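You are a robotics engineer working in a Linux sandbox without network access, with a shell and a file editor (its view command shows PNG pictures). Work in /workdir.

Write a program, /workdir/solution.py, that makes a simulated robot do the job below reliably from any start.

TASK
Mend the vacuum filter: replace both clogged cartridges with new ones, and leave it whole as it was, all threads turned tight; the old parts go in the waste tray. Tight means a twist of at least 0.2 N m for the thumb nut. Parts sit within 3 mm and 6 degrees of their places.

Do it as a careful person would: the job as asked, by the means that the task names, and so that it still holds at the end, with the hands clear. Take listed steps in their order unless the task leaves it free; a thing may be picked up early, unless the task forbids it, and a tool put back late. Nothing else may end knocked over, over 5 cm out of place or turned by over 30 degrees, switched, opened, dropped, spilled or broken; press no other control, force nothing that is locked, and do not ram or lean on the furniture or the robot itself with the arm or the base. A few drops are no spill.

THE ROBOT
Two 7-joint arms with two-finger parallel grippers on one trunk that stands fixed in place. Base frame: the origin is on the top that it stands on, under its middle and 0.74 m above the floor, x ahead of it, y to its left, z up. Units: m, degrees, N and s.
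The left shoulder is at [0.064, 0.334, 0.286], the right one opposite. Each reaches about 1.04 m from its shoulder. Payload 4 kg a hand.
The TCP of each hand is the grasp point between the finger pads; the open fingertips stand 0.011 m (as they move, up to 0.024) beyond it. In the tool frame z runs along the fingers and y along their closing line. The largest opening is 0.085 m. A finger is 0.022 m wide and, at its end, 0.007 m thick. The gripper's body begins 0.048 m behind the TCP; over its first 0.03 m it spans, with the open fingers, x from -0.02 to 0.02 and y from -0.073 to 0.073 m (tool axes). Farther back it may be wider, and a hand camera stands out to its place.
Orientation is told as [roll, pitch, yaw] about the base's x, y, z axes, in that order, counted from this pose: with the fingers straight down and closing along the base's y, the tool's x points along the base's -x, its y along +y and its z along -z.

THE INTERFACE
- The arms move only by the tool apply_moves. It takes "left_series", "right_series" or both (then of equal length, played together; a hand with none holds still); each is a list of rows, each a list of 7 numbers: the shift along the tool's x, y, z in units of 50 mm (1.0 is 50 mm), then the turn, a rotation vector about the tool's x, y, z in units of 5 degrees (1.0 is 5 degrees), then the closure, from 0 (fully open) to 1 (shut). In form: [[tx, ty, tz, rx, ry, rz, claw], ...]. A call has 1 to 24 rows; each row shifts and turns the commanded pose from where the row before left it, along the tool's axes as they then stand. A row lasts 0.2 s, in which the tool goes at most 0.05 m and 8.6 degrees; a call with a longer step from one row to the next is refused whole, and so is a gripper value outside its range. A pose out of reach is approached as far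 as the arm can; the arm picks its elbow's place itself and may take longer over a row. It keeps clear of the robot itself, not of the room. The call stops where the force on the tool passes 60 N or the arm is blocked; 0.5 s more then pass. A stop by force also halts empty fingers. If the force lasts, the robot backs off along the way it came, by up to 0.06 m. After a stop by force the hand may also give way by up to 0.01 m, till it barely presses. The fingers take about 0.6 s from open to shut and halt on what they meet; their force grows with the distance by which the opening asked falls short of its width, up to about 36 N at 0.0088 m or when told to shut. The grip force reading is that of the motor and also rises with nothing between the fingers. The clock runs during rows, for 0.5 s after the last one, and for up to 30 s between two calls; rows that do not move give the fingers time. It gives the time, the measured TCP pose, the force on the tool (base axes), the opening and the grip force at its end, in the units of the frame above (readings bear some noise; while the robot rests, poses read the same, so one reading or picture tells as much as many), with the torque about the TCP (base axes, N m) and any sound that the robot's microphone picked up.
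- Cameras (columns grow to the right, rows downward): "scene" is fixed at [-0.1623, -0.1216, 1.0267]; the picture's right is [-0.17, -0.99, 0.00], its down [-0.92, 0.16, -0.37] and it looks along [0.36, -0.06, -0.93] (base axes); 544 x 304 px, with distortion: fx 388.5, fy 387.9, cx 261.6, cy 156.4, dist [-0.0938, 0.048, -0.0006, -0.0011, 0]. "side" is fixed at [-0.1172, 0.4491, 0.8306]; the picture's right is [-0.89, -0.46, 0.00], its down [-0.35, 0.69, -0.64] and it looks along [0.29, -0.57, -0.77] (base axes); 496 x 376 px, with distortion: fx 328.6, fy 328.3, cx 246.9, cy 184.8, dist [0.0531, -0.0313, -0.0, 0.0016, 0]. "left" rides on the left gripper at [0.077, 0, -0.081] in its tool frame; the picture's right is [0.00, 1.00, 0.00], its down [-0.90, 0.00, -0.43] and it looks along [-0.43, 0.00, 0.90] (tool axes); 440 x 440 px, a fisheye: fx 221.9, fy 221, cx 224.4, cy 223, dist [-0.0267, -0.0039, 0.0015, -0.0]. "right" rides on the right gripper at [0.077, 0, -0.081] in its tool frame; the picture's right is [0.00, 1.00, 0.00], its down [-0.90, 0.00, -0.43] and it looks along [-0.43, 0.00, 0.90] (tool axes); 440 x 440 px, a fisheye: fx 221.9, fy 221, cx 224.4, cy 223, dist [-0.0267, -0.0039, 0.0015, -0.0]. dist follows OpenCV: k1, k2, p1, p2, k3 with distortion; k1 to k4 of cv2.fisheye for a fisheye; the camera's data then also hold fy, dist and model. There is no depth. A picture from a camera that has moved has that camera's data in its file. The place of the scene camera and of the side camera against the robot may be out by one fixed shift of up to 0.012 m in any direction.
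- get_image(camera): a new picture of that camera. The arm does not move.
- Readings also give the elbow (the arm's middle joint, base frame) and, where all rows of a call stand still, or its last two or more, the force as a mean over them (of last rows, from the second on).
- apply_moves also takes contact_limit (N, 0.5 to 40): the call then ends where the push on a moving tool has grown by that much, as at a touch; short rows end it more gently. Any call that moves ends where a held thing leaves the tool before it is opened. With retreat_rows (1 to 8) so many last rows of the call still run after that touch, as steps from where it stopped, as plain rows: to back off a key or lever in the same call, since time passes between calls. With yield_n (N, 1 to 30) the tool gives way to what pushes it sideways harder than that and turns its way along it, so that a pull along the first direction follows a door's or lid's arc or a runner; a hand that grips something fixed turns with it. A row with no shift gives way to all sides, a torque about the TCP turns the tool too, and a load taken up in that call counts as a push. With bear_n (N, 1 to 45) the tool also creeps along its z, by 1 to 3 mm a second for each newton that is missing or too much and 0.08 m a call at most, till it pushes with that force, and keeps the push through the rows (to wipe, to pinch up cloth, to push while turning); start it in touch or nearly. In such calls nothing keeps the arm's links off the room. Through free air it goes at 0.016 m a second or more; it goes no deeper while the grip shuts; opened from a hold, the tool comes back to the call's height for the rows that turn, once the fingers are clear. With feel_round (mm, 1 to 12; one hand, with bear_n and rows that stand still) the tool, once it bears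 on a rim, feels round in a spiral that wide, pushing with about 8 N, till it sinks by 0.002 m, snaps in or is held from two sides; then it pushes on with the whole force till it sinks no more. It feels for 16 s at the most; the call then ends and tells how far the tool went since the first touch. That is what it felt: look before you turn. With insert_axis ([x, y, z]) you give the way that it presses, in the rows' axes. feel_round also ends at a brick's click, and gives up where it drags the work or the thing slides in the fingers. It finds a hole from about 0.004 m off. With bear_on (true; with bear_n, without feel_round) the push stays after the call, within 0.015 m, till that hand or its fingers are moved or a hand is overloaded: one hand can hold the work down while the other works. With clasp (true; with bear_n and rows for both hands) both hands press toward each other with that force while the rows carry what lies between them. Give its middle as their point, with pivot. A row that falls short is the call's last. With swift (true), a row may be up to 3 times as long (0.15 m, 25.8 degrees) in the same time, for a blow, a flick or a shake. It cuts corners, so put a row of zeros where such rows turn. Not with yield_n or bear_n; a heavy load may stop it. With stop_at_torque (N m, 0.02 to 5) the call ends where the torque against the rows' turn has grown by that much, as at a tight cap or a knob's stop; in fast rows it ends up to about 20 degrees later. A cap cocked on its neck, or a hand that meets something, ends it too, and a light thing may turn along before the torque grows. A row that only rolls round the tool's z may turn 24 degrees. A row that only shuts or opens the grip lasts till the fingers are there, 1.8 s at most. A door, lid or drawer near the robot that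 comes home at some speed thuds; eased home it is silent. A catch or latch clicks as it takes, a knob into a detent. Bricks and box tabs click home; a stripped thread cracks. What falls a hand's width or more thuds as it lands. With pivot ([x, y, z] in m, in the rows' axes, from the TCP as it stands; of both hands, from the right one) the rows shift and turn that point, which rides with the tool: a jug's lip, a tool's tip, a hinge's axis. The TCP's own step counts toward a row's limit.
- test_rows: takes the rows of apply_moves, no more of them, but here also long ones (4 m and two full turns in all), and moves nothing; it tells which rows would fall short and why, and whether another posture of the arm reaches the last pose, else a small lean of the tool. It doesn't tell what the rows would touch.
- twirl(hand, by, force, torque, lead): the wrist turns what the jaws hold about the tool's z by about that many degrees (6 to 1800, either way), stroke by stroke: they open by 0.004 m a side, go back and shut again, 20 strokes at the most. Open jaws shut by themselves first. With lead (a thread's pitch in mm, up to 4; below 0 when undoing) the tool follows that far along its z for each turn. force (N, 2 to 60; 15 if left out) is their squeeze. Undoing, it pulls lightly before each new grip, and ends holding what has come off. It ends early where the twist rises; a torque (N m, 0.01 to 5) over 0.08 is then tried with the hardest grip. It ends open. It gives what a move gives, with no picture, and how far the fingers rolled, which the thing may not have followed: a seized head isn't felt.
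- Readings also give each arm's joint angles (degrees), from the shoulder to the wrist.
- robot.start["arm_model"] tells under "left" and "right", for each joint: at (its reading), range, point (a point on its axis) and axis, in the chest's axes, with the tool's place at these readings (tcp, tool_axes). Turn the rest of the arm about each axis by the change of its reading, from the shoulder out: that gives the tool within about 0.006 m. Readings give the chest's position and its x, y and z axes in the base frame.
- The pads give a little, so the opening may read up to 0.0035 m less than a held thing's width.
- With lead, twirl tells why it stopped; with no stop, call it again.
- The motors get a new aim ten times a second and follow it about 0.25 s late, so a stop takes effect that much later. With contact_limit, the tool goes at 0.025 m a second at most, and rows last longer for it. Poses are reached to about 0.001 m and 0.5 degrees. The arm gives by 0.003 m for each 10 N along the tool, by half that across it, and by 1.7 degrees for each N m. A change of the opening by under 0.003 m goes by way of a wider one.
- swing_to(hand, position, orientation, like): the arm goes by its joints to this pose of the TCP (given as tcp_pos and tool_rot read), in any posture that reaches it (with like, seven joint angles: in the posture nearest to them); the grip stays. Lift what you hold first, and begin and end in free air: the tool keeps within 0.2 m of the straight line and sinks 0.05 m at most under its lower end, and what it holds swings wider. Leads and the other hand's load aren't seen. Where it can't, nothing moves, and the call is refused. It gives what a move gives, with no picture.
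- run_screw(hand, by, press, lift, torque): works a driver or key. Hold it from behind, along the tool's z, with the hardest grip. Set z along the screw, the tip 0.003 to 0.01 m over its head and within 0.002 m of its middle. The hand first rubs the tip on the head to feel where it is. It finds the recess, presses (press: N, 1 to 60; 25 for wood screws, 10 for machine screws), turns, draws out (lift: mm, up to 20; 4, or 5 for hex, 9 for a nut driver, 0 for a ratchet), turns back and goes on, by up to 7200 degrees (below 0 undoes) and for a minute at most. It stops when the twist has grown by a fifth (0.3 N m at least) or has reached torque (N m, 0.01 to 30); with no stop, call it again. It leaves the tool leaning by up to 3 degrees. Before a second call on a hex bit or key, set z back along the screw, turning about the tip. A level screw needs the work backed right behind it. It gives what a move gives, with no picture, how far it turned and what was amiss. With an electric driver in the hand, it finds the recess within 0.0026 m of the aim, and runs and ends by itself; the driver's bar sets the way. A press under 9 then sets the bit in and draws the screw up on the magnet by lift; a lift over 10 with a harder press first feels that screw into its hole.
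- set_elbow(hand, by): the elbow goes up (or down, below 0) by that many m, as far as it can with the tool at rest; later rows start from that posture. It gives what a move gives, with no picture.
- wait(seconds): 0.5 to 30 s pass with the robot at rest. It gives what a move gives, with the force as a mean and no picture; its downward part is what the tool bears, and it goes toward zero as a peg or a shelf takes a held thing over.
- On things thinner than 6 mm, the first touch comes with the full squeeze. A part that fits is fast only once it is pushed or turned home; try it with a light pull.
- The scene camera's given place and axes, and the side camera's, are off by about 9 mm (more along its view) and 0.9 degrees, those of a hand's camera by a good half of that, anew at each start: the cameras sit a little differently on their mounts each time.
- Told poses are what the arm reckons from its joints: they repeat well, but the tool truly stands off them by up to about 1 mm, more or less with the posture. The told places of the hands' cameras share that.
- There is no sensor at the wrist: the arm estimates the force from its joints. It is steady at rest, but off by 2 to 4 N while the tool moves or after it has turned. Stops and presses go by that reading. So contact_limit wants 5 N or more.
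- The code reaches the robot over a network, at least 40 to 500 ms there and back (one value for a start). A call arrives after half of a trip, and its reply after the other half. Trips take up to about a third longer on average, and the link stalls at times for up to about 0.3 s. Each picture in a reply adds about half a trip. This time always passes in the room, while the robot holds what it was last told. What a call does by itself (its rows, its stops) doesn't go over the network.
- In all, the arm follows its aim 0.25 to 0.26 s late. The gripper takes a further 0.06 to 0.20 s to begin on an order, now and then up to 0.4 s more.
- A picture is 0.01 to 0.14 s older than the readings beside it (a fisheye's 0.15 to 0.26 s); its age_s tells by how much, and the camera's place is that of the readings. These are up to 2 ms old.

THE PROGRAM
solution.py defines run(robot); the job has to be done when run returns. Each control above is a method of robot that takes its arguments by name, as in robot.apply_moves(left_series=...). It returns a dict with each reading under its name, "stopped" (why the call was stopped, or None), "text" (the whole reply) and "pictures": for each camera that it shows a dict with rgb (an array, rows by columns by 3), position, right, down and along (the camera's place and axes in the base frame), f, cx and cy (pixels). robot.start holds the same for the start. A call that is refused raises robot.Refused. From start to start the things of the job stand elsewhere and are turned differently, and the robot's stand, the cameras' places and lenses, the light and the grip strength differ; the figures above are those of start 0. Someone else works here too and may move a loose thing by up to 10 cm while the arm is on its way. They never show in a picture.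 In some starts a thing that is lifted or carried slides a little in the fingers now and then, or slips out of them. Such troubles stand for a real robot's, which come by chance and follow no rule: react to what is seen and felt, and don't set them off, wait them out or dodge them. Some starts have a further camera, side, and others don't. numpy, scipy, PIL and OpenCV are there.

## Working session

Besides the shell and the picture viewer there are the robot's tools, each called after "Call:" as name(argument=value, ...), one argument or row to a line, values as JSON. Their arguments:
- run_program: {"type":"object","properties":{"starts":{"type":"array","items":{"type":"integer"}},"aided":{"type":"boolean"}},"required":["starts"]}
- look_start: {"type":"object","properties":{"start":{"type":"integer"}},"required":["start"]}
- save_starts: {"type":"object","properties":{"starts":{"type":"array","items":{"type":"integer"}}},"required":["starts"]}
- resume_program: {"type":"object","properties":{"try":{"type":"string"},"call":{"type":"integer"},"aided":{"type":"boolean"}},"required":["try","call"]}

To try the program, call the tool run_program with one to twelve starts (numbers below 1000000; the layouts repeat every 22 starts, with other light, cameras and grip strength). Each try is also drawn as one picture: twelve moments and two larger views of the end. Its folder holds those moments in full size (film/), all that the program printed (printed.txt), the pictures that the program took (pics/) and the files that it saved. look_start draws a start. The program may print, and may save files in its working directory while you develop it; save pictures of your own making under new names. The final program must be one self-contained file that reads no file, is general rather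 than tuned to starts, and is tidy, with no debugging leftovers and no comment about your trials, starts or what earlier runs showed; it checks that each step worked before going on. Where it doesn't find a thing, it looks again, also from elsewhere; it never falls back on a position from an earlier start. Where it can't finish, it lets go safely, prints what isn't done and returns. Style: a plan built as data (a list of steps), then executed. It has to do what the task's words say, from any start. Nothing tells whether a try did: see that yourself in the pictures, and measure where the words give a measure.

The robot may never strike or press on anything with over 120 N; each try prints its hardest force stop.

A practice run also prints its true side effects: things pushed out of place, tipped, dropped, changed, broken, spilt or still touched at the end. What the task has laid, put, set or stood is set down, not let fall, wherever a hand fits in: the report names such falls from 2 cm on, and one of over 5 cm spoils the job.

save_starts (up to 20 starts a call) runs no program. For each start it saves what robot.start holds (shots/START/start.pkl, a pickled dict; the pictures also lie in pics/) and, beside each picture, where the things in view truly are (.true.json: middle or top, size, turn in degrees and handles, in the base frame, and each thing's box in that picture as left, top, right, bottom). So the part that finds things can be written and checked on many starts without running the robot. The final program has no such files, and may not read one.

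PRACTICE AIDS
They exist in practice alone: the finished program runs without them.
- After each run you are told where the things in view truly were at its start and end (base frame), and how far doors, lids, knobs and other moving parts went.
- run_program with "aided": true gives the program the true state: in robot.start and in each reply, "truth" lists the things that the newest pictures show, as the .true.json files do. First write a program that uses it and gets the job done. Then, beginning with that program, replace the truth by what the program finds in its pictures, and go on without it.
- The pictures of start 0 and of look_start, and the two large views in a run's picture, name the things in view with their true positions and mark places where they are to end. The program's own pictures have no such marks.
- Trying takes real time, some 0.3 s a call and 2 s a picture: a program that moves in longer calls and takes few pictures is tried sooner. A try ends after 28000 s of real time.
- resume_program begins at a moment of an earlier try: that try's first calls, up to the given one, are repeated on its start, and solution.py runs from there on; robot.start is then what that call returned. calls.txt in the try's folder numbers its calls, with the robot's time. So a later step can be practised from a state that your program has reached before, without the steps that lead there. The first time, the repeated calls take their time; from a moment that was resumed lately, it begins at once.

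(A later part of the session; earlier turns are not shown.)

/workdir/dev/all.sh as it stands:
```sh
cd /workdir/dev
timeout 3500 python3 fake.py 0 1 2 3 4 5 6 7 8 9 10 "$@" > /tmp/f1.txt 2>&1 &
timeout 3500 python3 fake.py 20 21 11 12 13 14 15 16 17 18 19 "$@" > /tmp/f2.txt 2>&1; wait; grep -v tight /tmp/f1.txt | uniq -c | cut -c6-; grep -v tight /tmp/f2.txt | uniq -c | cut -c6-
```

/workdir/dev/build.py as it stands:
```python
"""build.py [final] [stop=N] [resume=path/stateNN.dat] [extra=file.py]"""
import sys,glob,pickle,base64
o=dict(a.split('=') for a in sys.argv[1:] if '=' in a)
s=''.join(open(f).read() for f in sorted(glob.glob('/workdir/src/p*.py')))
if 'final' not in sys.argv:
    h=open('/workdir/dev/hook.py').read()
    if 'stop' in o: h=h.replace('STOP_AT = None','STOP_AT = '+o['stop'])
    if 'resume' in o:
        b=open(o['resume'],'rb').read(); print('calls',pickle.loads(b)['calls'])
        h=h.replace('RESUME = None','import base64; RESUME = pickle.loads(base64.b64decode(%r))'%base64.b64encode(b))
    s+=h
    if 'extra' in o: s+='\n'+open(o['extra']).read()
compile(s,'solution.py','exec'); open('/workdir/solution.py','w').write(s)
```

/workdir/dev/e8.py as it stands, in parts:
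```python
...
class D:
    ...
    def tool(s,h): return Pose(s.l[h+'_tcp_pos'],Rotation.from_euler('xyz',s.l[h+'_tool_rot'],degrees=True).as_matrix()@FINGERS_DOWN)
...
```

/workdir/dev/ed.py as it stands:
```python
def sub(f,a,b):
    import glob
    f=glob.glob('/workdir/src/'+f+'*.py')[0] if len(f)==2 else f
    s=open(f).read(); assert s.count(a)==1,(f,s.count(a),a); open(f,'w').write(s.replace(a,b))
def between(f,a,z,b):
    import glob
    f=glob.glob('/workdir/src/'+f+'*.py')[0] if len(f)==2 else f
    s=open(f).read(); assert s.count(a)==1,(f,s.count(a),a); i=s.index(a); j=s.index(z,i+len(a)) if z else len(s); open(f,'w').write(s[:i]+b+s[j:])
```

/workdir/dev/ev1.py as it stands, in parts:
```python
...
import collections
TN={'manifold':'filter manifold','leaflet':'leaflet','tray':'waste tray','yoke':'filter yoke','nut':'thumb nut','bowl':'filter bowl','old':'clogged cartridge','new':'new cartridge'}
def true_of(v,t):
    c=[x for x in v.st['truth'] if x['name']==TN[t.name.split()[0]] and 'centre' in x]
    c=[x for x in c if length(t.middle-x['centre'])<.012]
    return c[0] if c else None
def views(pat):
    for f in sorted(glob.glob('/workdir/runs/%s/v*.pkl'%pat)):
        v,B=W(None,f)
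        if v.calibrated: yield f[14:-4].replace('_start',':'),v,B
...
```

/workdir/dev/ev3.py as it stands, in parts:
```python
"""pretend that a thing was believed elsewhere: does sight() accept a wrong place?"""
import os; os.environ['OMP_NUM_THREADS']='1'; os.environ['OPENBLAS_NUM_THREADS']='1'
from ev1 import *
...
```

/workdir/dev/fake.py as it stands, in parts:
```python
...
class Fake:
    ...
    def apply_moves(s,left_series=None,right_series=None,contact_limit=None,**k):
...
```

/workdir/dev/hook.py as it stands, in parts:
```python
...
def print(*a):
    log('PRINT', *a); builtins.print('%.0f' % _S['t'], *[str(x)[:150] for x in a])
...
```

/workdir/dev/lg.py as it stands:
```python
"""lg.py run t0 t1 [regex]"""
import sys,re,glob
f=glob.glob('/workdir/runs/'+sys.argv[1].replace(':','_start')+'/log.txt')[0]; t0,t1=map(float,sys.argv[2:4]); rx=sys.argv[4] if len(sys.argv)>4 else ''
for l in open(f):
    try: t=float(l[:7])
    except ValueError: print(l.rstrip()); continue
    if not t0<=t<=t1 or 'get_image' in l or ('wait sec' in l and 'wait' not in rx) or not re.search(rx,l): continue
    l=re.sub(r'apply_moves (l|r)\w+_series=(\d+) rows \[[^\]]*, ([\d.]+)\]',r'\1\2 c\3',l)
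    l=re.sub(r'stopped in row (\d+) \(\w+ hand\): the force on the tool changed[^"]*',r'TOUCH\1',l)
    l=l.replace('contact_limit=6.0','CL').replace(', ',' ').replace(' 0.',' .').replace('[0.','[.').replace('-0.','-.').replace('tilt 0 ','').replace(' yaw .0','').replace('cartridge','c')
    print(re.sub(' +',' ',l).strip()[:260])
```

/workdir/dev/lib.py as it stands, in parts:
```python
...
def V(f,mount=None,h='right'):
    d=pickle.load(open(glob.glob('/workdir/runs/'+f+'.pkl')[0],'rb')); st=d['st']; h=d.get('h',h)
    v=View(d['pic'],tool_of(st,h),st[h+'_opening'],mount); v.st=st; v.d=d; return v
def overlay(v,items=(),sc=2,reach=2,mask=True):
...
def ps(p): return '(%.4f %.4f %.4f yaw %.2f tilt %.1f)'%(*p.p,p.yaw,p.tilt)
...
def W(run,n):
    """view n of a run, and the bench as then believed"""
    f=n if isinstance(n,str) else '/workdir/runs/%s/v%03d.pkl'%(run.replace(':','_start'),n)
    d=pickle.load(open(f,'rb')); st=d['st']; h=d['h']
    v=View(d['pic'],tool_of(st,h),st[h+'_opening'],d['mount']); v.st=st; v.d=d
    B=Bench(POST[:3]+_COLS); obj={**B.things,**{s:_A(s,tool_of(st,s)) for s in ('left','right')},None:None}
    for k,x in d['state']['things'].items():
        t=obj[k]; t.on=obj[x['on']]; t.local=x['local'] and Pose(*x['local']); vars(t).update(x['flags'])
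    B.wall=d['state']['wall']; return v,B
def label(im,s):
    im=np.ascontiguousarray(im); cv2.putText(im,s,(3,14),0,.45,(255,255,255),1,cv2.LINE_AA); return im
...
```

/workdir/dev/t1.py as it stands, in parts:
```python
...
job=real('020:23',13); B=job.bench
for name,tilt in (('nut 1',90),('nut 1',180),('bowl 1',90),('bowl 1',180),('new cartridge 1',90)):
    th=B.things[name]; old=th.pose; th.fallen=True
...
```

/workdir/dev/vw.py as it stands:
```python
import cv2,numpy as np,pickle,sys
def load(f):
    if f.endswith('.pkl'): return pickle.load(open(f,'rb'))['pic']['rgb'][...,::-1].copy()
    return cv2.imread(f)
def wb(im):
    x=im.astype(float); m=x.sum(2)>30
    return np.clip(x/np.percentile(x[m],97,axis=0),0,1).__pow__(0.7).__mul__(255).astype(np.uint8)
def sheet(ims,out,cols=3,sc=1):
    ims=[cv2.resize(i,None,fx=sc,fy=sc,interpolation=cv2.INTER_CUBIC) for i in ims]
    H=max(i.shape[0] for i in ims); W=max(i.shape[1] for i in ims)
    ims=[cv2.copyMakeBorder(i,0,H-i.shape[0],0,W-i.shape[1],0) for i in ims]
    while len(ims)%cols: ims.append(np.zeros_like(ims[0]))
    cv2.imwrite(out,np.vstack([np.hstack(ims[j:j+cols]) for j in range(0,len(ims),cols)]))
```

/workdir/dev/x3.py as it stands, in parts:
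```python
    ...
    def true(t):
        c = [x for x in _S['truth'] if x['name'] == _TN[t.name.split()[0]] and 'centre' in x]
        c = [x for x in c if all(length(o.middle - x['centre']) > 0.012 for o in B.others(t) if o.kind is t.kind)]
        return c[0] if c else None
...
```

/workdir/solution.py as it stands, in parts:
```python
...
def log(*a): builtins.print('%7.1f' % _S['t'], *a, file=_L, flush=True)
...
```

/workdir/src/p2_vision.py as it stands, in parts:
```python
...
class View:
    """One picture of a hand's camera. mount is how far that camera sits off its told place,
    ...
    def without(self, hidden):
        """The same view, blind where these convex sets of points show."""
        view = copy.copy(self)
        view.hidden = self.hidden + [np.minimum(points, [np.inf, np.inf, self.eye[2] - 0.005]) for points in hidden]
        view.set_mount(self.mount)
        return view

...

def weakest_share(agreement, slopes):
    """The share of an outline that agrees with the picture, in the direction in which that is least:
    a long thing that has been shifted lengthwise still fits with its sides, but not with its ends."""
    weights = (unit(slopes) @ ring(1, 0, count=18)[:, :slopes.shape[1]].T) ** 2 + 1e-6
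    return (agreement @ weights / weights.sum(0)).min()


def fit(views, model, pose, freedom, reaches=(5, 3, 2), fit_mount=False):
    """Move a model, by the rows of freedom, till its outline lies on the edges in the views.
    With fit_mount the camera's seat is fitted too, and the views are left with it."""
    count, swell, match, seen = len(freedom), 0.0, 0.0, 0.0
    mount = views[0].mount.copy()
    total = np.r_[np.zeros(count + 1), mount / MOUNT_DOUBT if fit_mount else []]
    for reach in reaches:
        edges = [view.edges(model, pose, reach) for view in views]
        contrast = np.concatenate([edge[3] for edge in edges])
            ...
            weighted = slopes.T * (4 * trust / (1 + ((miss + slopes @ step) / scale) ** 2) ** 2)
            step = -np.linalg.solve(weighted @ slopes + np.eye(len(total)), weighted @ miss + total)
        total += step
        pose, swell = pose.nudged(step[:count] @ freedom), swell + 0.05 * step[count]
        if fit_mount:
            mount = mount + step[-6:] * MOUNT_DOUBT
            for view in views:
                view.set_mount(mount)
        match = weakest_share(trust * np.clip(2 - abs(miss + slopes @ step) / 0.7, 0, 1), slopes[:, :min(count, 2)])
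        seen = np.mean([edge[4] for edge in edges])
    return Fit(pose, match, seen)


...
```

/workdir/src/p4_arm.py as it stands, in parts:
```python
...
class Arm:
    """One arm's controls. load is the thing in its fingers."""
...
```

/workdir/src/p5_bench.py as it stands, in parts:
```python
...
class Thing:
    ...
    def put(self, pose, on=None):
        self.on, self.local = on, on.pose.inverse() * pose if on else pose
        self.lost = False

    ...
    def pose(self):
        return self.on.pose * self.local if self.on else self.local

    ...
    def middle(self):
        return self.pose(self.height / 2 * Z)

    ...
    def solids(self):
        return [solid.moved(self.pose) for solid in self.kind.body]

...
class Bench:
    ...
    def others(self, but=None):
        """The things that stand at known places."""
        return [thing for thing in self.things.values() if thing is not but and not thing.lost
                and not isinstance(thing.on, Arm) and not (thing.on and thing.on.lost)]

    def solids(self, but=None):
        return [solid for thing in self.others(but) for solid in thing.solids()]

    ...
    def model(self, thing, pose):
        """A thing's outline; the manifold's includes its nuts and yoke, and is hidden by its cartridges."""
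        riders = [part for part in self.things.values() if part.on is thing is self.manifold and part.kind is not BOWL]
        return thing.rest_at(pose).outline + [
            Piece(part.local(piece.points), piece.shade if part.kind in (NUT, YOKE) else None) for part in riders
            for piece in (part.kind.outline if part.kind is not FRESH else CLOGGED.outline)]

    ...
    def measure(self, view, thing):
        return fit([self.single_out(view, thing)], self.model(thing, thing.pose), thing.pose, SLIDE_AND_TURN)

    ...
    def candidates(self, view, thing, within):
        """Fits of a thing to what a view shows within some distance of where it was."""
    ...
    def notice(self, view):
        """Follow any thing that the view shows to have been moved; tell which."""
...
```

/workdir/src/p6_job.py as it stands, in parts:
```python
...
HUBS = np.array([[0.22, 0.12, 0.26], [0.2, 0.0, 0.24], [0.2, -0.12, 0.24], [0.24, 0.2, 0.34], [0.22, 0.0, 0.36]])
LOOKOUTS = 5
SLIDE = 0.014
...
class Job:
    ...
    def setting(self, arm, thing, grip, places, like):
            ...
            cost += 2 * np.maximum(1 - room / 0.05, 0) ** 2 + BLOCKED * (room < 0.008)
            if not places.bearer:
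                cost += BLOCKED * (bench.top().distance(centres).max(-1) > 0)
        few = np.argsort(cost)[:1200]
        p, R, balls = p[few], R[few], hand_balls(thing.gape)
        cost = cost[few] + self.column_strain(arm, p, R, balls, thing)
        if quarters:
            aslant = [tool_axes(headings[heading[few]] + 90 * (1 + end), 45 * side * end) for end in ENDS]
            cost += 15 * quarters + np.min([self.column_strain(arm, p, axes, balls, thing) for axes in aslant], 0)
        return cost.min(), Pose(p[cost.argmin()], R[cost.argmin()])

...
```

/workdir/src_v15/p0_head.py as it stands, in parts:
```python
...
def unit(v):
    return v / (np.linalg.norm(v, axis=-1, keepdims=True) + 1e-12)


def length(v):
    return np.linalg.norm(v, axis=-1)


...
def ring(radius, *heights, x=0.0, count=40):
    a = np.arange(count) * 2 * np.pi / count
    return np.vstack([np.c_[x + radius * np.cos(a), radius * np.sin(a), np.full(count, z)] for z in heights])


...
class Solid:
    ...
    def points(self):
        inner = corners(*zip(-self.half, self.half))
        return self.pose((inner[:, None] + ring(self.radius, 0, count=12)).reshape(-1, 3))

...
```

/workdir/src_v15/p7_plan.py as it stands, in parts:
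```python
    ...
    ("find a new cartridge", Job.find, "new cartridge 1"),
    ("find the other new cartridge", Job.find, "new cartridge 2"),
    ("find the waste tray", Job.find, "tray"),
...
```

```bash
cd /workdir/dev && cat > ev4.py <<'E'
"""true matches from afar, and replay of the first finds"""
import os; os.environ['OMP_NUM_THREADS']='1'; os.environ['OPENBLAS_NUM_THREADS']='1'
from ev1 import *
import lib
cv2.setNumThreads(1)
R=collections.defaultdict(list); F=collections.defaultdict(list)
for pat in sys.argv[1:]:
  for f,v,B in views(pat):
    load=[t for t in B.things.values() if isinstance(t.on,Arm)]
    if load: v=v.without([s.points() for s in load[0].solids()])
    for t in B.others():
        d=length(t.middle-v.eye); x=true_of(v,t)
        if t.on or d>.5 or not x: continue
        r=B.measure(v,t)
        if r.seen>.6: R[t.name.split()[0]].append(r.match)
    m=B.notice(v)
    if m: print('notice',f,m)
  for run in sorted(glob.glob('/workdir/runs/'+pat)):
    _,B=W(None,run+'/v010.pkl'); mounts={h:a[1] for h,a in _.d['state']['arms'].items()}; out=[]
    for name in ('manifold','leaflet','tray','new cartridge 1','new cartridge 2'):
        t=B.things[name]; true=t.pose; good=bad=0
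        for n in range(1,8):
            v,_=W(None,run+'/v%03d.pkl'%n)
            if v.tool.p[2]<.3: continue
            v=View(v.picture,v.tool,.085,None if name in('manifold','leaflet') else mounts[v.picture['side']])
            t.local=None; t.lost=True
            for c in B.candidates(v,t,np.inf):
                s=c.match*min(c.seen/.8,1)
                if length(c.pose.p-true.p)<.025: good=max(good,s)
                else: bad=max(bad,s)
            t.put(true)
        out.append('%s %.2f/%.2f'%(name[:4],good,bad))
    print(run[14:],*out)
for k,r in R.items(): print(k,len(r),np.percentile(r,[0,2,10,50]).round(2))
E
(python3 ev4.py '020_start2*' '019_start7' > /tmp/a.txt & python3 ev4.py '020_start[34]*' '019_start1*' > /tmp/b.txt; wait); cat /tmp/a.txt /tmp/b.txt
```

```text
020_start22 mani 0.75/0.16 leaf 0.96/0.41 tray 0.91/0.40 new  0.65/0.49 new  1.00/0.49
020_start23 mani 0.80/0.14 leaf 0.77/0.08 tray 0.40/0.00 new  1.00/0.18 new  0.77/0.05
020_start24 mani 0.70/0.13 leaf 0.82/0.04 tray 0.50/0.27 new  1.00/0.04 new  1.00/0.00
020_start26 mani 0.80/0.00 leaf 0.81/0.00 tray 0.90/0.00 new  0.94/0.05 new  0.91/0.06
020_start27 mani 0.89/0.05 leaf 0.69/0.00 tray 0.53/0.00 new  1.00/0.09 new  1.00/0.09
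019_start7 mani 0.72/0.18 leaf 0.85/0.04 tray 0.94/0.40 new  1.00/0.03 new  1.00/0.21
manifold 253 [0.4  0.58 0.69 0.86]
new 125 [0.48 0.57 0.68 0.81]
nut 315 [0.31 0.52 0.64 0.95]
tray 103 [0.2  0.29 0.48 0.77]
yoke 85 [0.52 0.53 0.63 0.97]
bowl 159 [0.28 0.34 0.5  0.65]
leaflet 6 [0.76 0.77 0.78 0.83]
020_start30 mani 0.84/0.00 leaf 0.71/0.17 tray 0.52/0.39 new  1.00/0.02 new  0.98/0.02
020_start31 mani 0.83/0.17 leaf 0.85/0.06 tray 0.49/0.38 new  1.00/0.38 new  1.00/0.38
020_start42 mani 0.96/0.25 leaf 0.87/0.36 tray 0.97/0.29 new  0.83/0.34 new  0.55/0.34
notice 019:16/v045 ['new cartridge 2']
019_start14 mani 0.79/0.25 leaf 0.94/0.11 tray 0.54/0.38 new  1.00/0.19 new  0.83/0.19
019_start16 mani 0.84/0.00 leaf 0.93/0.00 tray 0.64/0.40 new  1.00/0.21 new  1.00/0.21
019_start18 mani 0.79/0.11 leaf 0.79/0.15 tray 0.45/0.00 new  1.00/0.04 new  1.00/0.04
manifold 237 [0.38 0.56 0.69 0.89]
new 127 [0.55 0.63 0.71 0.9 ]
nut 320 [0.4  0.51 0.68 0.95]
yoke 110 [0.54 0.54 0.79 0.97]
bowl 138 [0.24 0.3  0.51 0.68]
tray 84 [0.37 0.43 0.56 0.89]
leaflet 3 [0.72 0.72 0.72 0.74]
```

```bash
cd /workdir/dev && python3 - <<'E'
from ed import *
between('p2','def weakest_share','def fit(views','''def matching_share(agreement, slopes):
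    """The share of an outline that agrees with the picture. It has to agree in every direction:
    a long thing that has been shifted lengthwise still fits with its sides, but not with its ends."""
    weights = (unit(slopes) @ ring(1, 0, count=18)[:, :slopes.shape[1]].T) ** 2 + 1e-6
    return min(agreement.mean(), 1.5 * (agreement @ weights / weights.sum(0)).min())


''')
sub('p2','weakest_share(trust','matching_share(trust')
sub('p6','cost += 15 * quarters','cost += 25 * quarters')
E
(python3 ev4.py '020_start2*' '019_start7' > /tmp/a.txt & python3 ev4.py '020_start[34]*' '019_start1*' > /tmp/b.txt; wait); cat /tmp/a.txt /tmp/b.txt
```

```text
notice 020:27/v053 ['bowl 2']
020_start22 mani 0.90/0.24 leaf 0.97/0.52 tray 0.95/0.44 new  0.67/0.55 new  1.00/0.55
020_start23 mani 0.94/0.21 leaf 0.81/0.12 tray 0.60/0.00 new  1.00/0.27 new  0.81/0.07
020_start24 mani 0.78/0.20 leaf 0.87/0.07 tray 0.74/0.35 new  1.00/0.06 new  1.00/0.00
020_start26 mani 0.93/0.00 leaf 0.88/0.00 tray 0.92/0.00 new  0.97/0.08 new  0.91/0.09
020_start27 mani 0.98/0.07 leaf 0.69/0.00 tray 0.79/0.00 new  1.00/0.13 new  1.00/0.13
019_start7 mani 0.82/0.26 leaf 0.88/0.05 tray 0.95/0.47 new  1.00/0.05 new  1.00/0.31
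manifold 253 [0.51 0.7  0.79 0.92]
new 125 [0.62 0.66 0.75 0.88]
nut 315 [0.42 0.61 0.72 0.97]
tray 103 [0.3  0.43 0.61 0.88]
yoke 85 [0.66 0.73 0.83 0.99]
bowl 159 [0.33 0.43 0.58 0.75]
leaflet 6 [0.78 0.79 0.82 0.88]
020_start30 mani 0.84/0.00 leaf 0.72/0.25 tray 0.73/0.46 new  1.00/0.03 new  0.99/0.03
020_start31 mani 0.85/0.25 leaf 0.85/0.08 tray 0.73/0.48 new  1.00/0.45 new  1.00/0.45
020_start42 mani 0.98/0.27 leaf 0.88/0.48 tray 0.99/0.34 new  0.83/0.41 new  0.62/0.41
notice 019:16/v045 ['new cartridge 2']
019_start14 mani 0.94/0.38 leaf 0.95/0.17 tray 0.78/0.47 new  1.00/0.23 new  0.83/0.23
019_start16 mani 0.93/0.00 leaf 0.94/0.00 tray 0.84/0.48 new  1.00/0.31 new  1.00/0.31
019_start18 mani 0.80/0.16 leaf 0.85/0.23 tray 0.65/0.00 new  1.00/0.06 new  1.00/0.06
manifold 237 [0.57 0.68 0.78 0.93]
new 127 [0.61 0.67 0.78 0.94]
nut 320 [0.51 0.6  0.76 0.97]
yoke 110 [0.58 0.66 0.87 0.98]
bowl 138 [0.31 0.44 0.59 0.79]
tray 84 [0.55 0.56 0.69 0.95]
leaflet 3 [0.77 0.77 0.77 0.78]
```

```bash
cd /workdir/dev && python3 - <<'E'
from ev1 import *
ims=[]
for run in ('020_start22','020_start42','020_start31'):
    run='/workdir/runs/'+run
    _,B=W(None,run+'/v010.pkl'); mounts={h:a[1] for h,a in _.d['state']['arms'].items()}
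    for name in ('leaflet','tray','new cartridge 1','new cartridge 2'):
        t=B.things[name]; true=t.pose
        for n in range(1,9):
            v,_=W(None,run+'/v%03d.pkl'%n)
            if v.tool.p[2]<.3: continue
            v=View(v.picture,v.tool,.085,None if name in('manifold','leaflet') else mounts[v.picture['side']])
            t.local=None; t.lost=True
            cs=[c for c in B.candidates(v,t,np.inf) if c.match*min(c.seen/.8,1)>.43 and length(c.pose.p-true.p)>.025]
            t.put(true)
            if cs:
                c=max(cs,key=lambda c:c.match); print(run[-2:],name,n,round(c.match,2),round(c.seen,2),ps(c.pose),ps(true))
                ims.append(label(overlay(v,[(B.model(t,c.pose),c.pose)],1,mask=False),run[-2:]+name))
ims=(ims+[ims[0]*0]*6)[:6]
cv2.imwrite('/workdir/v/false.png',np.vstack([np.hstack(ims[:3]),np.hstack(ims[3:])]))
E
```

```text
22 leaflet 1 0.59 0.7 (0.3942 -0.1470 0.0000 yaw -102.43 tilt 0.0) (0.3527 -0.1717 0.0000 yaw -91.86 tilt 0.0)
22 tray 1 0.44 0.97 (0.0627 0.1386 0.0000 yaw -152.67 tilt 0.0) (0.0704 0.1656 0.0000 yaw -62.53 tilt 0.0)
22 new cartridge 1 5 0.55 1.0 (0.1695 -0.2564 0.0000 yaw 0.43 tilt 0.0) (-0.0272 -0.2421 0.0000 yaw -0.49 tilt 0.0)
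22 new cartridge 2 5 0.55 1.0 (0.1695 -0.2564 0.0000 yaw 0.43 tilt 0.0) (0.0224 -0.4176 0.0000 yaw 4.18 tilt 0.0)
42 leaflet 1 0.52 0.73 (0.3578 -0.1582 0.0000 yaw -97.91 tilt 0.0) (0.3213 -0.1736 0.0000 yaw -88.67 tilt 0.0)
31 tray 1 0.48 0.88 (0.1997 0.3444 0.0000 yaw -8.88 tilt 0.0) (0.2154 0.3217 0.0000 yaw -99.02 tilt 0.0)
31 new cartridge 1 1 0.44 1.0 (0.4614 -0.4621 0.0000 yaw -0.20 tilt 0.0) (0.0330 -0.1487 0.0000 yaw -1.27 tilt 0.0)
31 new cartridge 1 5 0.45 1.0 (0.4748 -0.5228 0.0000 yaw 0.62 tilt 0.0) (0.0330 -0.1487 0.0000 yaw -1.27 tilt 0.0)
31 new cartridge 2 1 0.44 1.0 (0.4614 -0.4621 0.0000 yaw -0.20 tilt 0.0) (0.0761 -0.2372 0.0000 yaw -1.45 tilt 0.0)
31 new cartridge 2 5 0.45 1.0 (0.4748 -0.5228 0.0000 yaw 0.62 tilt 0.0) (0.0761 -0.2372 0.0000 yaw -1.45 tilt 0.0)
```

View /workdir/v/false.png

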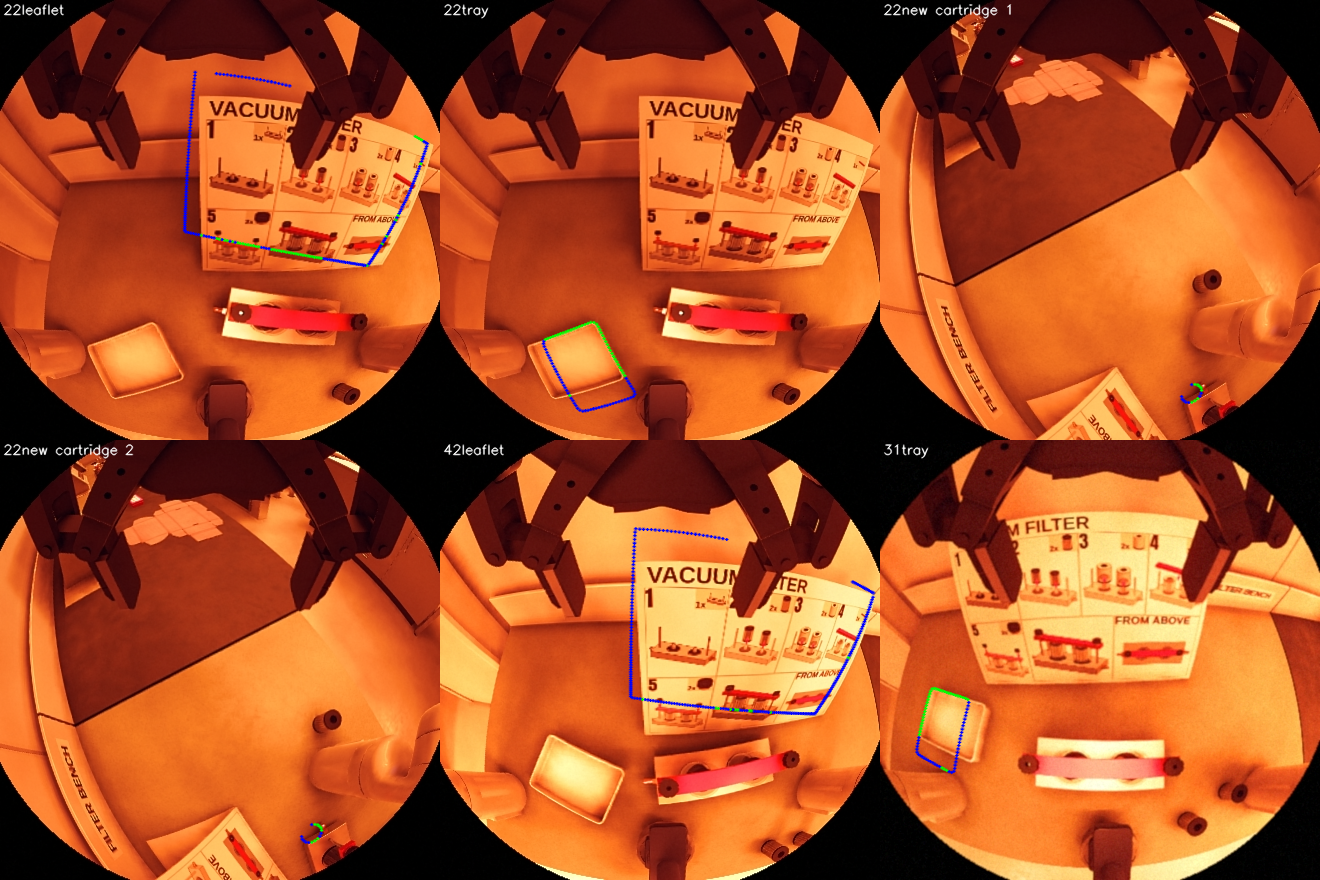

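```bash
cd /workdir/dev && python3 - <<'E'
from ed import *
sub('p6','LOOKOUTS = 5','LOOKOUTS = 10')
E
cat > x4.py <<'E'
# practice only: let go of the load at random moments
_D = {'rng': None, 'n': 0}
_call = Arm.call
def call(self, control, **a):
    if _D['rng'] is None: _D['rng'] = np.random.default_rng(int(abs(self.robot.start['pictures']['left']['cx']) * 1000) + 1)
    if self.load and control in ('swing_to', 'apply_moves') and self.pose.p[2] > 0.12 and not a.get('bear_n') and _D['n'] < 2 and _D['rng'].random() < 0.018:
        _D['n'] += 1; print('[DROP]', self.load.name, self.load.middle.round(3))
        self.robot.apply_moves(**{self.side + '_series': [[0] * 6 + [1 - (self.load.width + 0.012) / 0.085]] * 2})
        self.robot.apply_moves(**{self.side + '_series': [[0] * 6 + [1]] * 2})
        return _call(self, 'wait', seconds=0.5)
    return _call(self, control, **a)
Arm.call = call
E
cd /workdir && python3 dev/build.py extra=dev/x4.py; (nohup bash dev/all.sh slips=0.015 moves=0.003 tips=1 tries=8 seed=1 > /tmp/all1.txt 2>&1 &)
```

```text
(no output)
```

Call:
run_program(
  starts=[25,28,32,33,37,39],
  aided=true,
)

```text
start 25: the program ran to its end; ended at 1086 s after 473 calls; force stops 0; side effects: none; picture: runs/021_start25/film.png
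truly, at the start (base frame, m): filter manifold middle [0.148, -0.016, 0.058], turned -96.0 degrees; new cartridge middle [-0.001, -0.102, 0.028], turned -123.0 degrees; filter bowl middle [0.152, 0.026, 0.064], turned -96.0 degrees; new cartridge middle [0.027, -0.186, 0.028], turned -105.0 degrees; filter bowl middle [0.143, -0.057, 0.064], turned -96.0 degrees; filter yoke middle [0.148, -0.016, 0.104], turned -96.0 degrees; thumb nut middle [0.157, 0.078, 0.119], turned -96.0 degrees; thumb nut middle [0.138, -0.109, 0.119], turned -96.0 degrees; clogged cartridge middle [0.152, 0.026, 0.063], turned -96.0 degrees; clogged cartridge middle [0.143, -0.057, 0.063], turned -96.0 degrees; waste tray top [0.263, 0.329, 0.004], turned -99.0 degrees; leaflet middle [0.358, -0.023, 0.133], turned -91.0 degrees; waste tray middle [0.263, 0.329, 0.015], turned -99.0 degrees
truly, at the end (base frame, m): filter manifold middle [0.149, -0.014, 0.058], turned -97.0 degrees; new cartridge middle [0.144, -0.056, 0.063], turned -109.0 degrees; filter bowl middle [0.292, -0.306, 0.034], turned -97.0 degrees; new cartridge middle [0.154, 0.027, 0.063], turned -90.0 degrees; filter bowl middle [0.129, -0.189, 0.034], turned -97.0 degrees; filter yoke middle [0.085, 0.177, 0.006], turned -127.0 degrees; thumb nut middle [0.18, 0.175, 0.009], turned -161.0 degrees; thumb nut middle [0.211, -0.271, 0.009], turned -170.0 degrees; clogged cartridge middle [0.27, 0.37, 0.032], turned -151.0 degrees; clogged cartridge middle [0.256, 0.291, 0.032], turned -112.0 degrees; waste tray top [0.263, 0.329, 0.004], turned -99.0 degrees; leaflet middle [0.358, -0.023, 0.133], turned -91.0 degrees; brown mailer left inner wall middle [-0.019, -0.907, 0.002], turned to 0.0 degrees (shut 90.0,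 open 0.0); brown mailer left wall top middle [-0.019, -0.934, 0.002], turned to -0.0 degrees (shut 90.0, open 0.0)
truly, parts that move: door lever turns from 0 (shut) to 40 (open) degrees: -0 at the start, -0 to -0 on the way, -0 at the end; brown mailer left inner wall turns from 90 (shut) to 0 (open) degrees: 0 at the start, 0 to 0 on the way, 0 at the end; brown mailer left wall top turns from 90 (shut) to 0 (open) degrees: -0 at the start, -0 to -0 on the way, -0 at the end
1056 put the first bowl back: bowl 1 is not where it was
1076 put the first bowl back: no hand could get at bowl 1
1076 put the first bowl back: no hand could get at bowl 1
1076 put the first bowl back: no hand could get at bowl 1
1076 put the first bowl back: no hand could get at bowl 1
1076 put the first bowl back: no hand could get at bowl 1
1076 put the first bowl back: no hand could get at bowl 1
1076 put the first bowl back: no hand could get at bowl 1
1086 NOT DONE from put the first bowl back

start 28: the program ran to its end; ended at 1653 s after 915 calls; force stops 0; side effects: none; picture: runs/021_start28/film.png
truly, at the start (base frame, m): filter manifold middle [0.163, -0.062, 0.058], turned -63.0 degrees; new cartridge middle [-0.021, -0.257, 0.028], turned -74.0 degrees; filter bowl middle [0.144, -0.025, 0.064], turned -63.0 degrees; new cartridge middle [0.175, -0.273, 0.028], turned -58.0 degrees; filter bowl middle [0.182, -0.1, 0.064], turned -63.0 degrees; filter yoke middle [0.163, -0.062, 0.104], turned -63.0 degrees; thumb nut middle [0.12, 0.021, 0.119], turned -63.0 degrees; thumb nut middle [0.205, -0.146, 0.119], turned -63.0 degrees; clogged cartridge middle [0.144, -0.025, 0.063], turned -63.0 degrees; clogged cartridge middle [0.182, -0.1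, 0.063], turned -63.0 degrees; waste tray top [0.202, 0.18, 0.004], turned -90.0 degrees; leaflet middle [0.4, -0.126, 0.133], turned -85.0 degrees; waste tray middle [0.202, 0.18, 0.015], turned -90.0 degrees
truly, at the end (base frame, m): filter manifold middle [0.166, -0.059, 0.058], turned -63.0 degrees; new cartridge middle [0.147, -0.022, 0.063], turned -75.0 degrees; filter bowl middle [0.147, -0.022, 0.064], turned -5.0 degrees; new cartridge middle [0.185, -0.097, 0.063], turned 18.0 degrees; filter bowl middle [0.186, -0.097, 0.064], turned -153.0 degrees; filter yoke middle [0.166, -0.06, 0.104], turned -63.0 degrees; thumb nut middle [0.124, 0.025, 0.119], turned 45.0 degrees; thumb nut middle [0.209, -0.143, 0.119], turned 166.0 degrees; clogged cartridge middle [0.202, 0.221, 0.032], turned -108.0 degrees; clogged cartridge middle [0.201, 0.14, 0.032], turned -63.0 degrees; waste tray top [0.202, 0.18, 0.004], turned -90.0 degrees; leaflet middle [0.4, -0.126, 0.133], turned -85.0 degrees
700 fit the first new cartridge: new cartridge 1 has been moved
1554 nut 2 is tight: 0.45 N m
1644 nut 1 is tight: 0.45 N m
1653 The filter is mended. [] 80 views

start 32: the program ran to its end; ended at 1678 s after 937 calls; force stops 0; side effects: none; picture: runs/021_start32/film.png
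truly, at the start (base frame, m): filter manifold middle [0.169, -0.023, 0.058], turned -92.0 degrees; new cartridge middle [0.019, -0.214, 0.028], turned -77.0 degrees; filter bowl middle [0.171, 0.019, 0.064], turned -92.0 degrees; new cartridge middle [-0.005, -0.139, 0.028], turned -84.0 degrees; filter bowl middle [0.167, -0.065, 0.064], turned -92.0 degrees; filter yoke middle [0.169, -0.023, 0.104], turned -92.0 degrees; thumb nut middle [0.173, 0.07, 0.119], turned -92.0 degrees; thumb nut middle [0.166, -0.117, 0.119], turned -92.0 degrees; clogged cartridge middle [0.171, 0.019, 0.063], turned -92.0 degrees; clogged cartridge middle [0.167, -0.065, 0.063], turned -92.0 degrees; waste tray top [0.314, 0.303, 0.004], turned -100.0 degrees; leaflet middle [0.355, -0.048, 0.133], turned -96.0 degrees; waste tray middle [0.314, 0.303, 0.015], turned -100.0 degrees
truly, at the end (base frame, m): filter manifold middle [0.168, -0.015, 0.058], turned -88.0 degrees; new cartridge middle [0.167, 0.026, 0.063], turned -118.0 degrees; filter bowl middle [0.166, 0.026, 0.064], turned -87.0 degrees; new cartridge middle [0.17, -0.057, 0.063], turned -80.0 degrees; filter bowl middle [0.17, -0.058, 0.064], turned -57.0 degrees; filter yoke middle [0.167, -0.016, 0.104], turned -88.0 degrees; thumb nut middle [0.164, 0.079, 0.119], turned -21.0 degrees; thumb nut middle [0.172, -0.109, 0.119], turned 144.0 degrees; clogged cartridge middle [0.32, 0.344, 0.032], turned -137.0 degrees; clogged cartridge middle [0.305, 0.264, 0.032], turned -77.0 degrees; waste tray top [0.314, 0.303, 0.004], turned -100.0 degrees; leaflet middle [0.355, -0.048, 0.133], turned -96.0 degrees
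truly, parts that move: door lever turns from 0 (shut) to 40 (open) degrees: -0 at the start, -0 to -0 on the way, -0 at the end; brown mailer left inner wall turns from 90 (shut) to 0 (open) degrees: 0 at the start, 0 to 0 on the way, 0 at the end; brown mailer left wall top turns from 90 (shut) to 0 (open) degrees: -0 at the start, -0 to -0 on the way, -0 at the end
1578 nut 2 is tight: 0.26 N m
1664 nut 1 is tight: 0.58 N m
1678 The filter is mended. [] 74 views

start 33: the program ran to its end; ended at 1629 s after 885 calls; force stops 0; side effects: none; picture: runs/021_start33/film.png
truly, at the start (base frame, m): filter manifold middle [0.194, 0.139, 0.058], turned -99.0 degrees; new cartridge middle [0.168, -0.141, 0.028], turned -108.0 degrees; filter bowl middle [0.201, 0.181, 0.064], turned -99.0 degrees; new cartridge middle [0.073, -0.224, 0.028], turned -82.0 degrees; filter bowl middle [0.188, 0.098, 0.064], turned -99.0 degrees; filter yoke middle [0.194, 0.139, 0.104], turned -99.0 degrees; thumb nut middle [0.209, 0.232, 0.119], turned -99.0 degrees; thumb nut middle [0.18, 0.047, 0.119], turned -99.0 degrees; clogged cartridge middle [0.201, 0.181, 0.063], turned -99.0 degrees; clogged cartridge middle [0.188, 0.098, 0.063], turned -99.0 degrees; waste tray top [0.21, 0.423, 0.004], turned -72.0 degrees; leaflet middle [0.413, 0.145, 0.133], turned -92.0 degrees; door lever middle [0.464, 0.861, 0.281], turned to -0.0 degrees (shut 0.0, open 40.0); waste tray middle [0.21, 0.423, 0.015], turned -72.0 degrees
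truly, at the end (base frame, m): filter manifold middle [0.194, 0.14, 0.058], turned -101.0 degrees; new cartridge middle [0.186, 0.099, 0.063], turned -63.0 degrees; filter bowl middle [0.201, 0.181, 0.064], turned 139.0 degrees; new cartridge middle [0.202, 0.181, 0.063], turned -66.0 degrees; filter bowl middle [0.186, 0.099, 0.064], turned -101.0 degrees; filter yoke middle [0.194, 0.14, 0.104], turned -101.0 degrees; thumb nut middle [0.211, 0.232, 0.119], turned -171.0 degrees; thumb nut middle [0.177, 0.047, 0.119], turned 29.0 degrees; clogged cartridge middle [0.197, 0.463, 0.032], turned -116.0 degrees; clogged cartridge middle [0.217, 0.382, 0.032], turned 64.0 degrees; waste tray top [0.21, 0.423, 0.004], turned -72.0 degrees; leaflet middle [0.427, 0.14, 0.133], turned -89.0 degrees
truly, parts that move: door lever turns from 0 (shut) to 40 (open) degrees: -0 at the start, -0 to -0 on the way, -0 at the end; brown mailer left inner wall turns from 90 (shut) to 0 (open) degrees: 0 at the start, 0 to 0 on the way, 0 at the end; brown mailer left outer wall turns from 90 (shut) to 0 (open) degrees: -0 at the start, -0 to -0 on the way, -0 at the end; brown mailer left wall top turns from 90 (shut) to 0 (open) degrees: -0 at the start, -0 to -0 on the way, -0 at the end; brown mailer left back ear turns from 90 (shut) to 0 (open) degrees: 0 at the start, 0 to 0 on the way, 0 at the end; brown mailer left lid wing turns from 90 (shut) to 0 (open) degrees: 0 at the start, 0 to 0 on the way, 0 at the end
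1538 nut 2 is tight: 0.40 N m
1620 nut 1 is tight: 0.40 N m
1629 The filter is mended. [] 74 views

start 37: the program ran to its end; ended at 1835 s after 1048 calls; force stops 0; side effects: none; picture: runs/021_start37/film.png
truly, at the start (base frame, m): filter manifold middle [0.193, 0.012, 0.058], turned -60.0 degrees; new cartridge middle [0.161, -0.248, 0.028], turned -63.0 degrees; filter bowl middle [0.172, 0.048, 0.064], turned -60.0 degrees; new cartridge middle [0.029, -0.178, 0.028], turned -60.0 degrees; filter bowl middle [0.214, -0.025, 0.064], turned -60.0 degrees; filter yoke middle [0.193, 0.012, 0.104], turned -60.0 degrees; thumb nut middle [0.146, 0.093, 0.119], turned -60.0 degrees; thumb nut middle [0.24, -0.07, 0.119], turned -60.0 degrees; clogged cartridge middle [0.172, 0.048, 0.063], turned -60.0 degrees; clogged cartridge middle [0.214, -0.025, 0.063], turned -60.0 degrees; waste tray top [0.201, 0.296, 0.004], turned -77.0 degrees; leaflet middle [0.415, -0.008, 0.133], turned -90.0 degrees; door lever middle [0.464, 0.761, 0.281], turned to -0.0 degrees (shut 0.0, open 40.0); waste tray middle [0.201, 0.296, 0.015], turned -77.0 degrees
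truly, at the end (base frame, m): filter manifold middle [0.188, 0.011, 0.058], turned -57.0 degrees; new cartridge middle [0.21, -0.024, 0.063], turned -104.0 degrees; filter bowl middle [0.165, 0.046, 0.064], turned -58.0 degrees; new cartridge middle [0.165, 0.046, 0.063], turned -57.0 degrees; filter bowl middle [0.211, -0.024, 0.064], turned -12.0 degrees; filter yoke middle [0.187, 0.011, 0.104], turned -57.0 degrees; thumb nut middle [0.137, 0.091, 0.119], turned -10.0 degrees; thumb nut middle [0.238, -0.068, 0.119], turned -166.0 degrees; clogged cartridge middle [0.192, 0.336, 0.032], turned -75.0 degrees; clogged cartridge middle [0.212, 0.258, 0.032], turned -106.0 degrees; waste tray top [0.201, 0.297, 0.004], turned -77.0 degrees; leaflet middle [0.415, -0.008, 0.133], turned -90.0 degrees
truly, parts that move: door lever turns from 0 (shut) to 40 (open) degrees: -0 at the start, -0 to -0 on the way, -0 at the end; brown mailer left inner wall turns from 90 (shut) to 0 (open) degrees: 0 at the start, 0 to 0 on the way, 0 at the end; brown mailer left wall top turns from 90 (shut) to 0 (open) degrees: -0 at the start, -0 to -0 on the way, -0 at the end
1038 put the yoke back: yoke stands 4 mm too high
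1688 nut 2 is tight: 0.39 N m
1827 nut 1 is tight: 0.28 N m
1835 The filter is mended. [] 78 views

start 39: the program ran to its end; ended at 1746 s after 990 calls; force stops 0; side effects: none; picture: runs/021_start39/film.png
truly, at the start (base frame, m): filter manifold middle [0.162, -0.076, 0.058], turned -92.0 degrees; new cartridge middle [-0.009, -0.18, 0.028], turned -66.0 degrees; filter bowl middle [0.163, -0.034, 0.064], turned -92.0 degrees; new cartridge middle [0.157, -0.349, 0.028], turned -122.0 degrees; filter bowl middle [0.161, -0.118, 0.064], turned -92.0 degrees; filter yoke middle [0.162, -0.076, 0.104], turned -92.0 degrees; thumb nut middle [0.164, 0.018, 0.119], turned -92.0 degrees; thumb nut middle [0.159, -0.17, 0.119], turned -92.0 degrees; clogged cartridge middle [0.163, -0.034, 0.063], turned -92.0 degrees; clogged cartridge middle [0.161, -0.118, 0.063], turned -92.0 degrees; waste tray top [0.312, 0.187, 0.004], turned -66.0 degrees; leaflet middle [0.379, -0.15, 0.133], turned -98.0 degrees; waste tray middle [0.312, 0.187, 0.015], turned -66.0 degrees
truly, at the end (base frame, m): filter manifold middle [0.166, -0.071, 0.058], turned -89.0 degrees; new cartridge middle [0.165, -0.029, 0.063], turned -49.0 degrees; filter bowl middle [0.165, -0.03, 0.064], turned -89.0 degrees; new cartridge middle [0.166, -0.113, 0.063], turned -59.0 degrees; filter bowl middle [0.166, -0.113, 0.064], turned -29.0 degrees; filter yoke middle [0.165, -0.071, 0.104], turned -89.0 degrees; thumb nut middle [0.164, 0.023, 0.119], turned -18.0 degrees; thumb nut middle [0.167, -0.165, 0.119], turned 78.0 degrees; clogged cartridge middle [0.328, 0.151, 0.032], turned -91.0 degrees; clogged cartridge middle [0.293, 0.224, 0.032], turned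 -62.0 degrees; waste tray top [0.312, 0.187, 0.004], turned -66.0 degrees; waste tray middle [0.312, 0.187, 0.015], turned -66.0 degrees
truly, parts that move: door lever turns from 0 (shut) to 40 (open) degrees: -0 at the start, -0 to -0 on the way, -0 at the end
1618 nut 2 is tight: 0.22 N m
1736 nut 1 is tight: 0.51 N m
1746 The filter is mended. [] 74 views
```

```bash
cd /workdir/dev && tail -12 ../solution.py | head -5; python3 lg.py 021:25 1045 1090 'VIEW|bowl|PRINT' | cut -c1-200; python3 - <<'E'
import pickle,glob,numpy as np
for r in ('33',):
    last=None
    for f in sorted(glob.glob(f'../runs/021_start{r}/v*.pkl')):
        d=pickle.load(open(f,'rb'))
        m=[t for t in d['st']['truth'] if t['name']=='leaflet']
        if m:
            c=np.r_[m[0]['centre'][:2],m[0]['yaw']/1000]
            if last is None or abs(c-last).max()>0.0015: print(r,f[-8:],'prev',round(pt) if last is not None else 0,round(d['st']['t']),(c*1000).round(1)); last=c
            pt=d['st']['t']
for r in (25,28,32): print(pickle.load(open(f'../shots/{r}/start.pkl','rb'))['pictures']['left']['cx'])
E
cat > tw2.py <<'E'
import re,sys,numpy as np
for run in sys.argv[1:]:
    on=False; cur=[]
    for l in open('/workdir/runs/%s/log.txt'%run.replace(':','_start')):
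        if 'STEP 22' in l: on=True
        if not on: continue
        m=re.search(r'-> \[([^\]]*)\] \[([^\]]*)\] \[([^\]]*)\] \[([^\]]*)\] ([\d.]+)',l)
        if 'twirl' in l: cur=[]; print(run,'twirl',re.search(r'by=\S+',l)[0],l[m.end():].strip()[:170])
        elif 'wait' in l and m: cur.append('%d%s'%(100*float(m[4].split(',')[2]),'' if float(m[5])>.03 else '/%.1f'%(1000*float(m[5])-20)))
        elif 'tight' in l and 'PRINT' in l: print('   ',*cur,l[13:].strip()); cur=[]
E
python3 tw2.py 021:32 021:37 021:39 | grep -v "strokes: [12]'\]$"
```

```text
# practice only: let go of the load at random moments
_D = {'rng': None, 'n': 0}
_call = Arm.call
def call(self, control, **a):
    if _D['rng'] is None: _D['rng'] = np.random.default_rng(int(abs(self.robot.start['pictures']['left']['cx']) * 1000) + 1)
1050.8 VIEW 44 left
1050.8 measure bowl 1 match .73 seen 1.00 d .6 at [ .197 -.193 .034] ERR [ . -. .] ttilt 0
1050.8 measure bowl 2 match .90 seen 1.00 d 2.1 at [ .2931 -.3076 .034 ] ERR [ 1.1 -1.6 . ] ttilt 0
1050.8 measure bowl 1 match .73 seen 1.00 d .6 at [ .197 -.193 .034] ERR [ . -. .] ttilt 0
1055.9 VIEW 45 left
1055.9 measure bowl 1 match .00 seen 1.00 d .0 at [ .197 -.193 .034] ERR [68. -4. .] ttilt 0
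1055.9 DETECT bowl 1 False
1055.9 measure bowl 2 match .94 seen .58 d 4.2 at [ .2938 -.3096 .034 ] ERR [ 1.8 -3.6 . ] ttilt 0
1055.9 measure bowl 1 match .00 seen 1.00 d .0 at [ .197 -.193 .034] ERR [68. -4. .] ttilt 0
1055.9 DETECT bowl 1 False
1055.9 DETECT bowl 1 False
1055.9 PRINT put the first bowl back: bowl 1 is not where it was
1075.5 VIEW 46 left
1075.5 measure bowl 2 match .75 seen 1.00 d 1.4 at [ .2928 -.307 .034 ] ERR [ .8 -1. . ] ttilt 0
1075.5 DETECT bowl 1 True at [ .5538 -.4977 .028 ] tilt 90 ERR [ 261.8 -191.7 -6. ] ttilt 0
1075.5 PRINT put the first bowl back: no hand could get at bowl 1
1075.5 PRINT put the first bowl back: no hand could get at bowl 1
1075.5 PRINT put the first bowl back: no hand could get at bowl 1
1075.5 PRINT put the first bowl back: no hand could get at bowl 1
1075.5 PRINT put the first bowl back: no hand could get at bowl 1
1075.5 PRINT put the first bowl back: no hand could get at bowl 1
1075.5 PRINT put the first bowl back: no hand could get at bowl 1
1085.6 PRINT NOT DONE from put the first bowl back
33 v001.pkl prev 0 23 [413. 145. -92.]
33 v018.pkl prev 506 523 [427. 140. -89.]
224.4
224.4
224.4
021:32 twirl by=170.0 ['fingers rolled: 11.0', 'strokes: 2', 'stopped: the twist at the wrist rose to the torque asked for']
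    25 12 14 25 55/6.5 41/6.5 38/6.5 33/6.5 39/6.7 30/6.7 22/6.7 14/6.5 10/5.7 28/5.1 14/4.8 50/5.1 49/5.1 37/5.1 44/5.7 44/5.9 3/6.7 36/6.7 13/6.7 12/6.7 -11/5.9 -26/5.7 24/4.8 53/5.1 19/5.9 25/6.5 28/6.7 -13/6.7 15/6.7 -6/6.5 nut 2 is tight: 0.26 N m
021:32 twirl by=170.0 ['fingers rolled: 155.0', 'strokes: 3', 'stopped: the twist at the wrist rose to the torque asked for']
    11 8 3 3 -19/5.9 25/5.1 15/4.8 42/4.8 39/5.1 77/5.1 53/5.9 62/6.5 nut 1 is tight: 0.58 N m
021:37 twirl by=170.0 ['fingers rolled: 38.0', 'strokes: 2', 'stopped: the twist at the wrist rose to the torque asked for']
    34 35 28 38 43/6.7 59/6.7 45/6.7 31/6.5 22/6.0 34/5.3 59/4.8 64/4.8 34/5.3 26/5.3 79/5.3 36/5.5 39/6.0 40/6.5 25/6.7 1/6.7 8/6.7 6/6.5 0/5.5 23/5.3 39/5.3 56/6.0 0/6.5 -22/6.7 -5/6.7 -39/6.7 -1/6.5 -11/6.0 -82/5.3 -10/5.3 30 28 25 22 35/6.0 6/5.3 57/5.3 69/5.5 68/6.0 33/6.5 64/6.7 30/6.7 15/6.7 14/6.5 -3/5.5 18/4.8 23/5.3 54/6.0 44/6.5 nut 2 is tight: 0.39 N m
021:37 twirl by=170.0 ['fingers rolled: 154.0', 'strokes: 4', 'stopped: the twist at the wrist rose to the torque asked for']
    28 36 26 32 8/5.3 18/4.8 46/5.3 84/5.5 42/6.5 49/6.7 41/6.7 41/6.7 17/6.7 21/6.0 7/5.5 31/4.8 24/5.5 13/6.0 36/6.7 19/6.7 26/6.7 15/6.5 -2/6.0 -19/5.5 10/4.8 33/5.5 31/6.0 -19/6.7 -6/6.7 13/6.7 -13/6.5 -32/6.0 -42/5.5 -33/4.8 nut 1 is tight: 0.28 N m
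021:39 twirl by=170.0 ['fingers rolled: 2.0', 'strokes: 2', 'stopped: the twist at the wrist rose to the torque asked for']
    71 53 57 51 63/6.9 79/6.9 72/6.9 51/6.5 47/5.5 42/5.3 70/4.8 50/4.8 82/5.3 61/5.3 64/5.3 89/5.3 63/6.0 46/6.5 52/6.9 52/6.9 21/6.9 27/6.5 -3/6.0 -32/5.3 -4/5.3 7/5.5 43/6.5 -10/6.9 33/6.9 2/6.9 -37/6.9 -11/6.0 -48/5.5 5/4.8 59 66 60 64 63/6.5 51/5.5 56/4.8 76/5.5 98/6.0 79/6.5 75/6.9 55/6.9 51/6.9 46/6.5 5/6.0 30/5.3 48/5.3 54/5.5 35/6.5 55/6.9 55/6.9 31/6.9 9/6.5 -4/6.0 -28/5.3 43/4.8 44/5.5 26/6.5 21/6.9 -4/6.9 -18/6.9 -43/6.5 -35/6.0 -70/5.5 nut 2 is tight: 0.22 N m
021:39 twirl by=170.0 ['fingers rolled: 68.0', 'strokes: 3', 'stopped: the twist at the wrist rose to the torque asked for']
    6 -18 -3 -2 5/6.5 9/6.0 -19/5.3 11/4.8 8/4.8 24/5.3 14/5.3 23/5.3 32/5.3 55/6.0 52/6.5 nut 1 is tight: 0.51 N m
```

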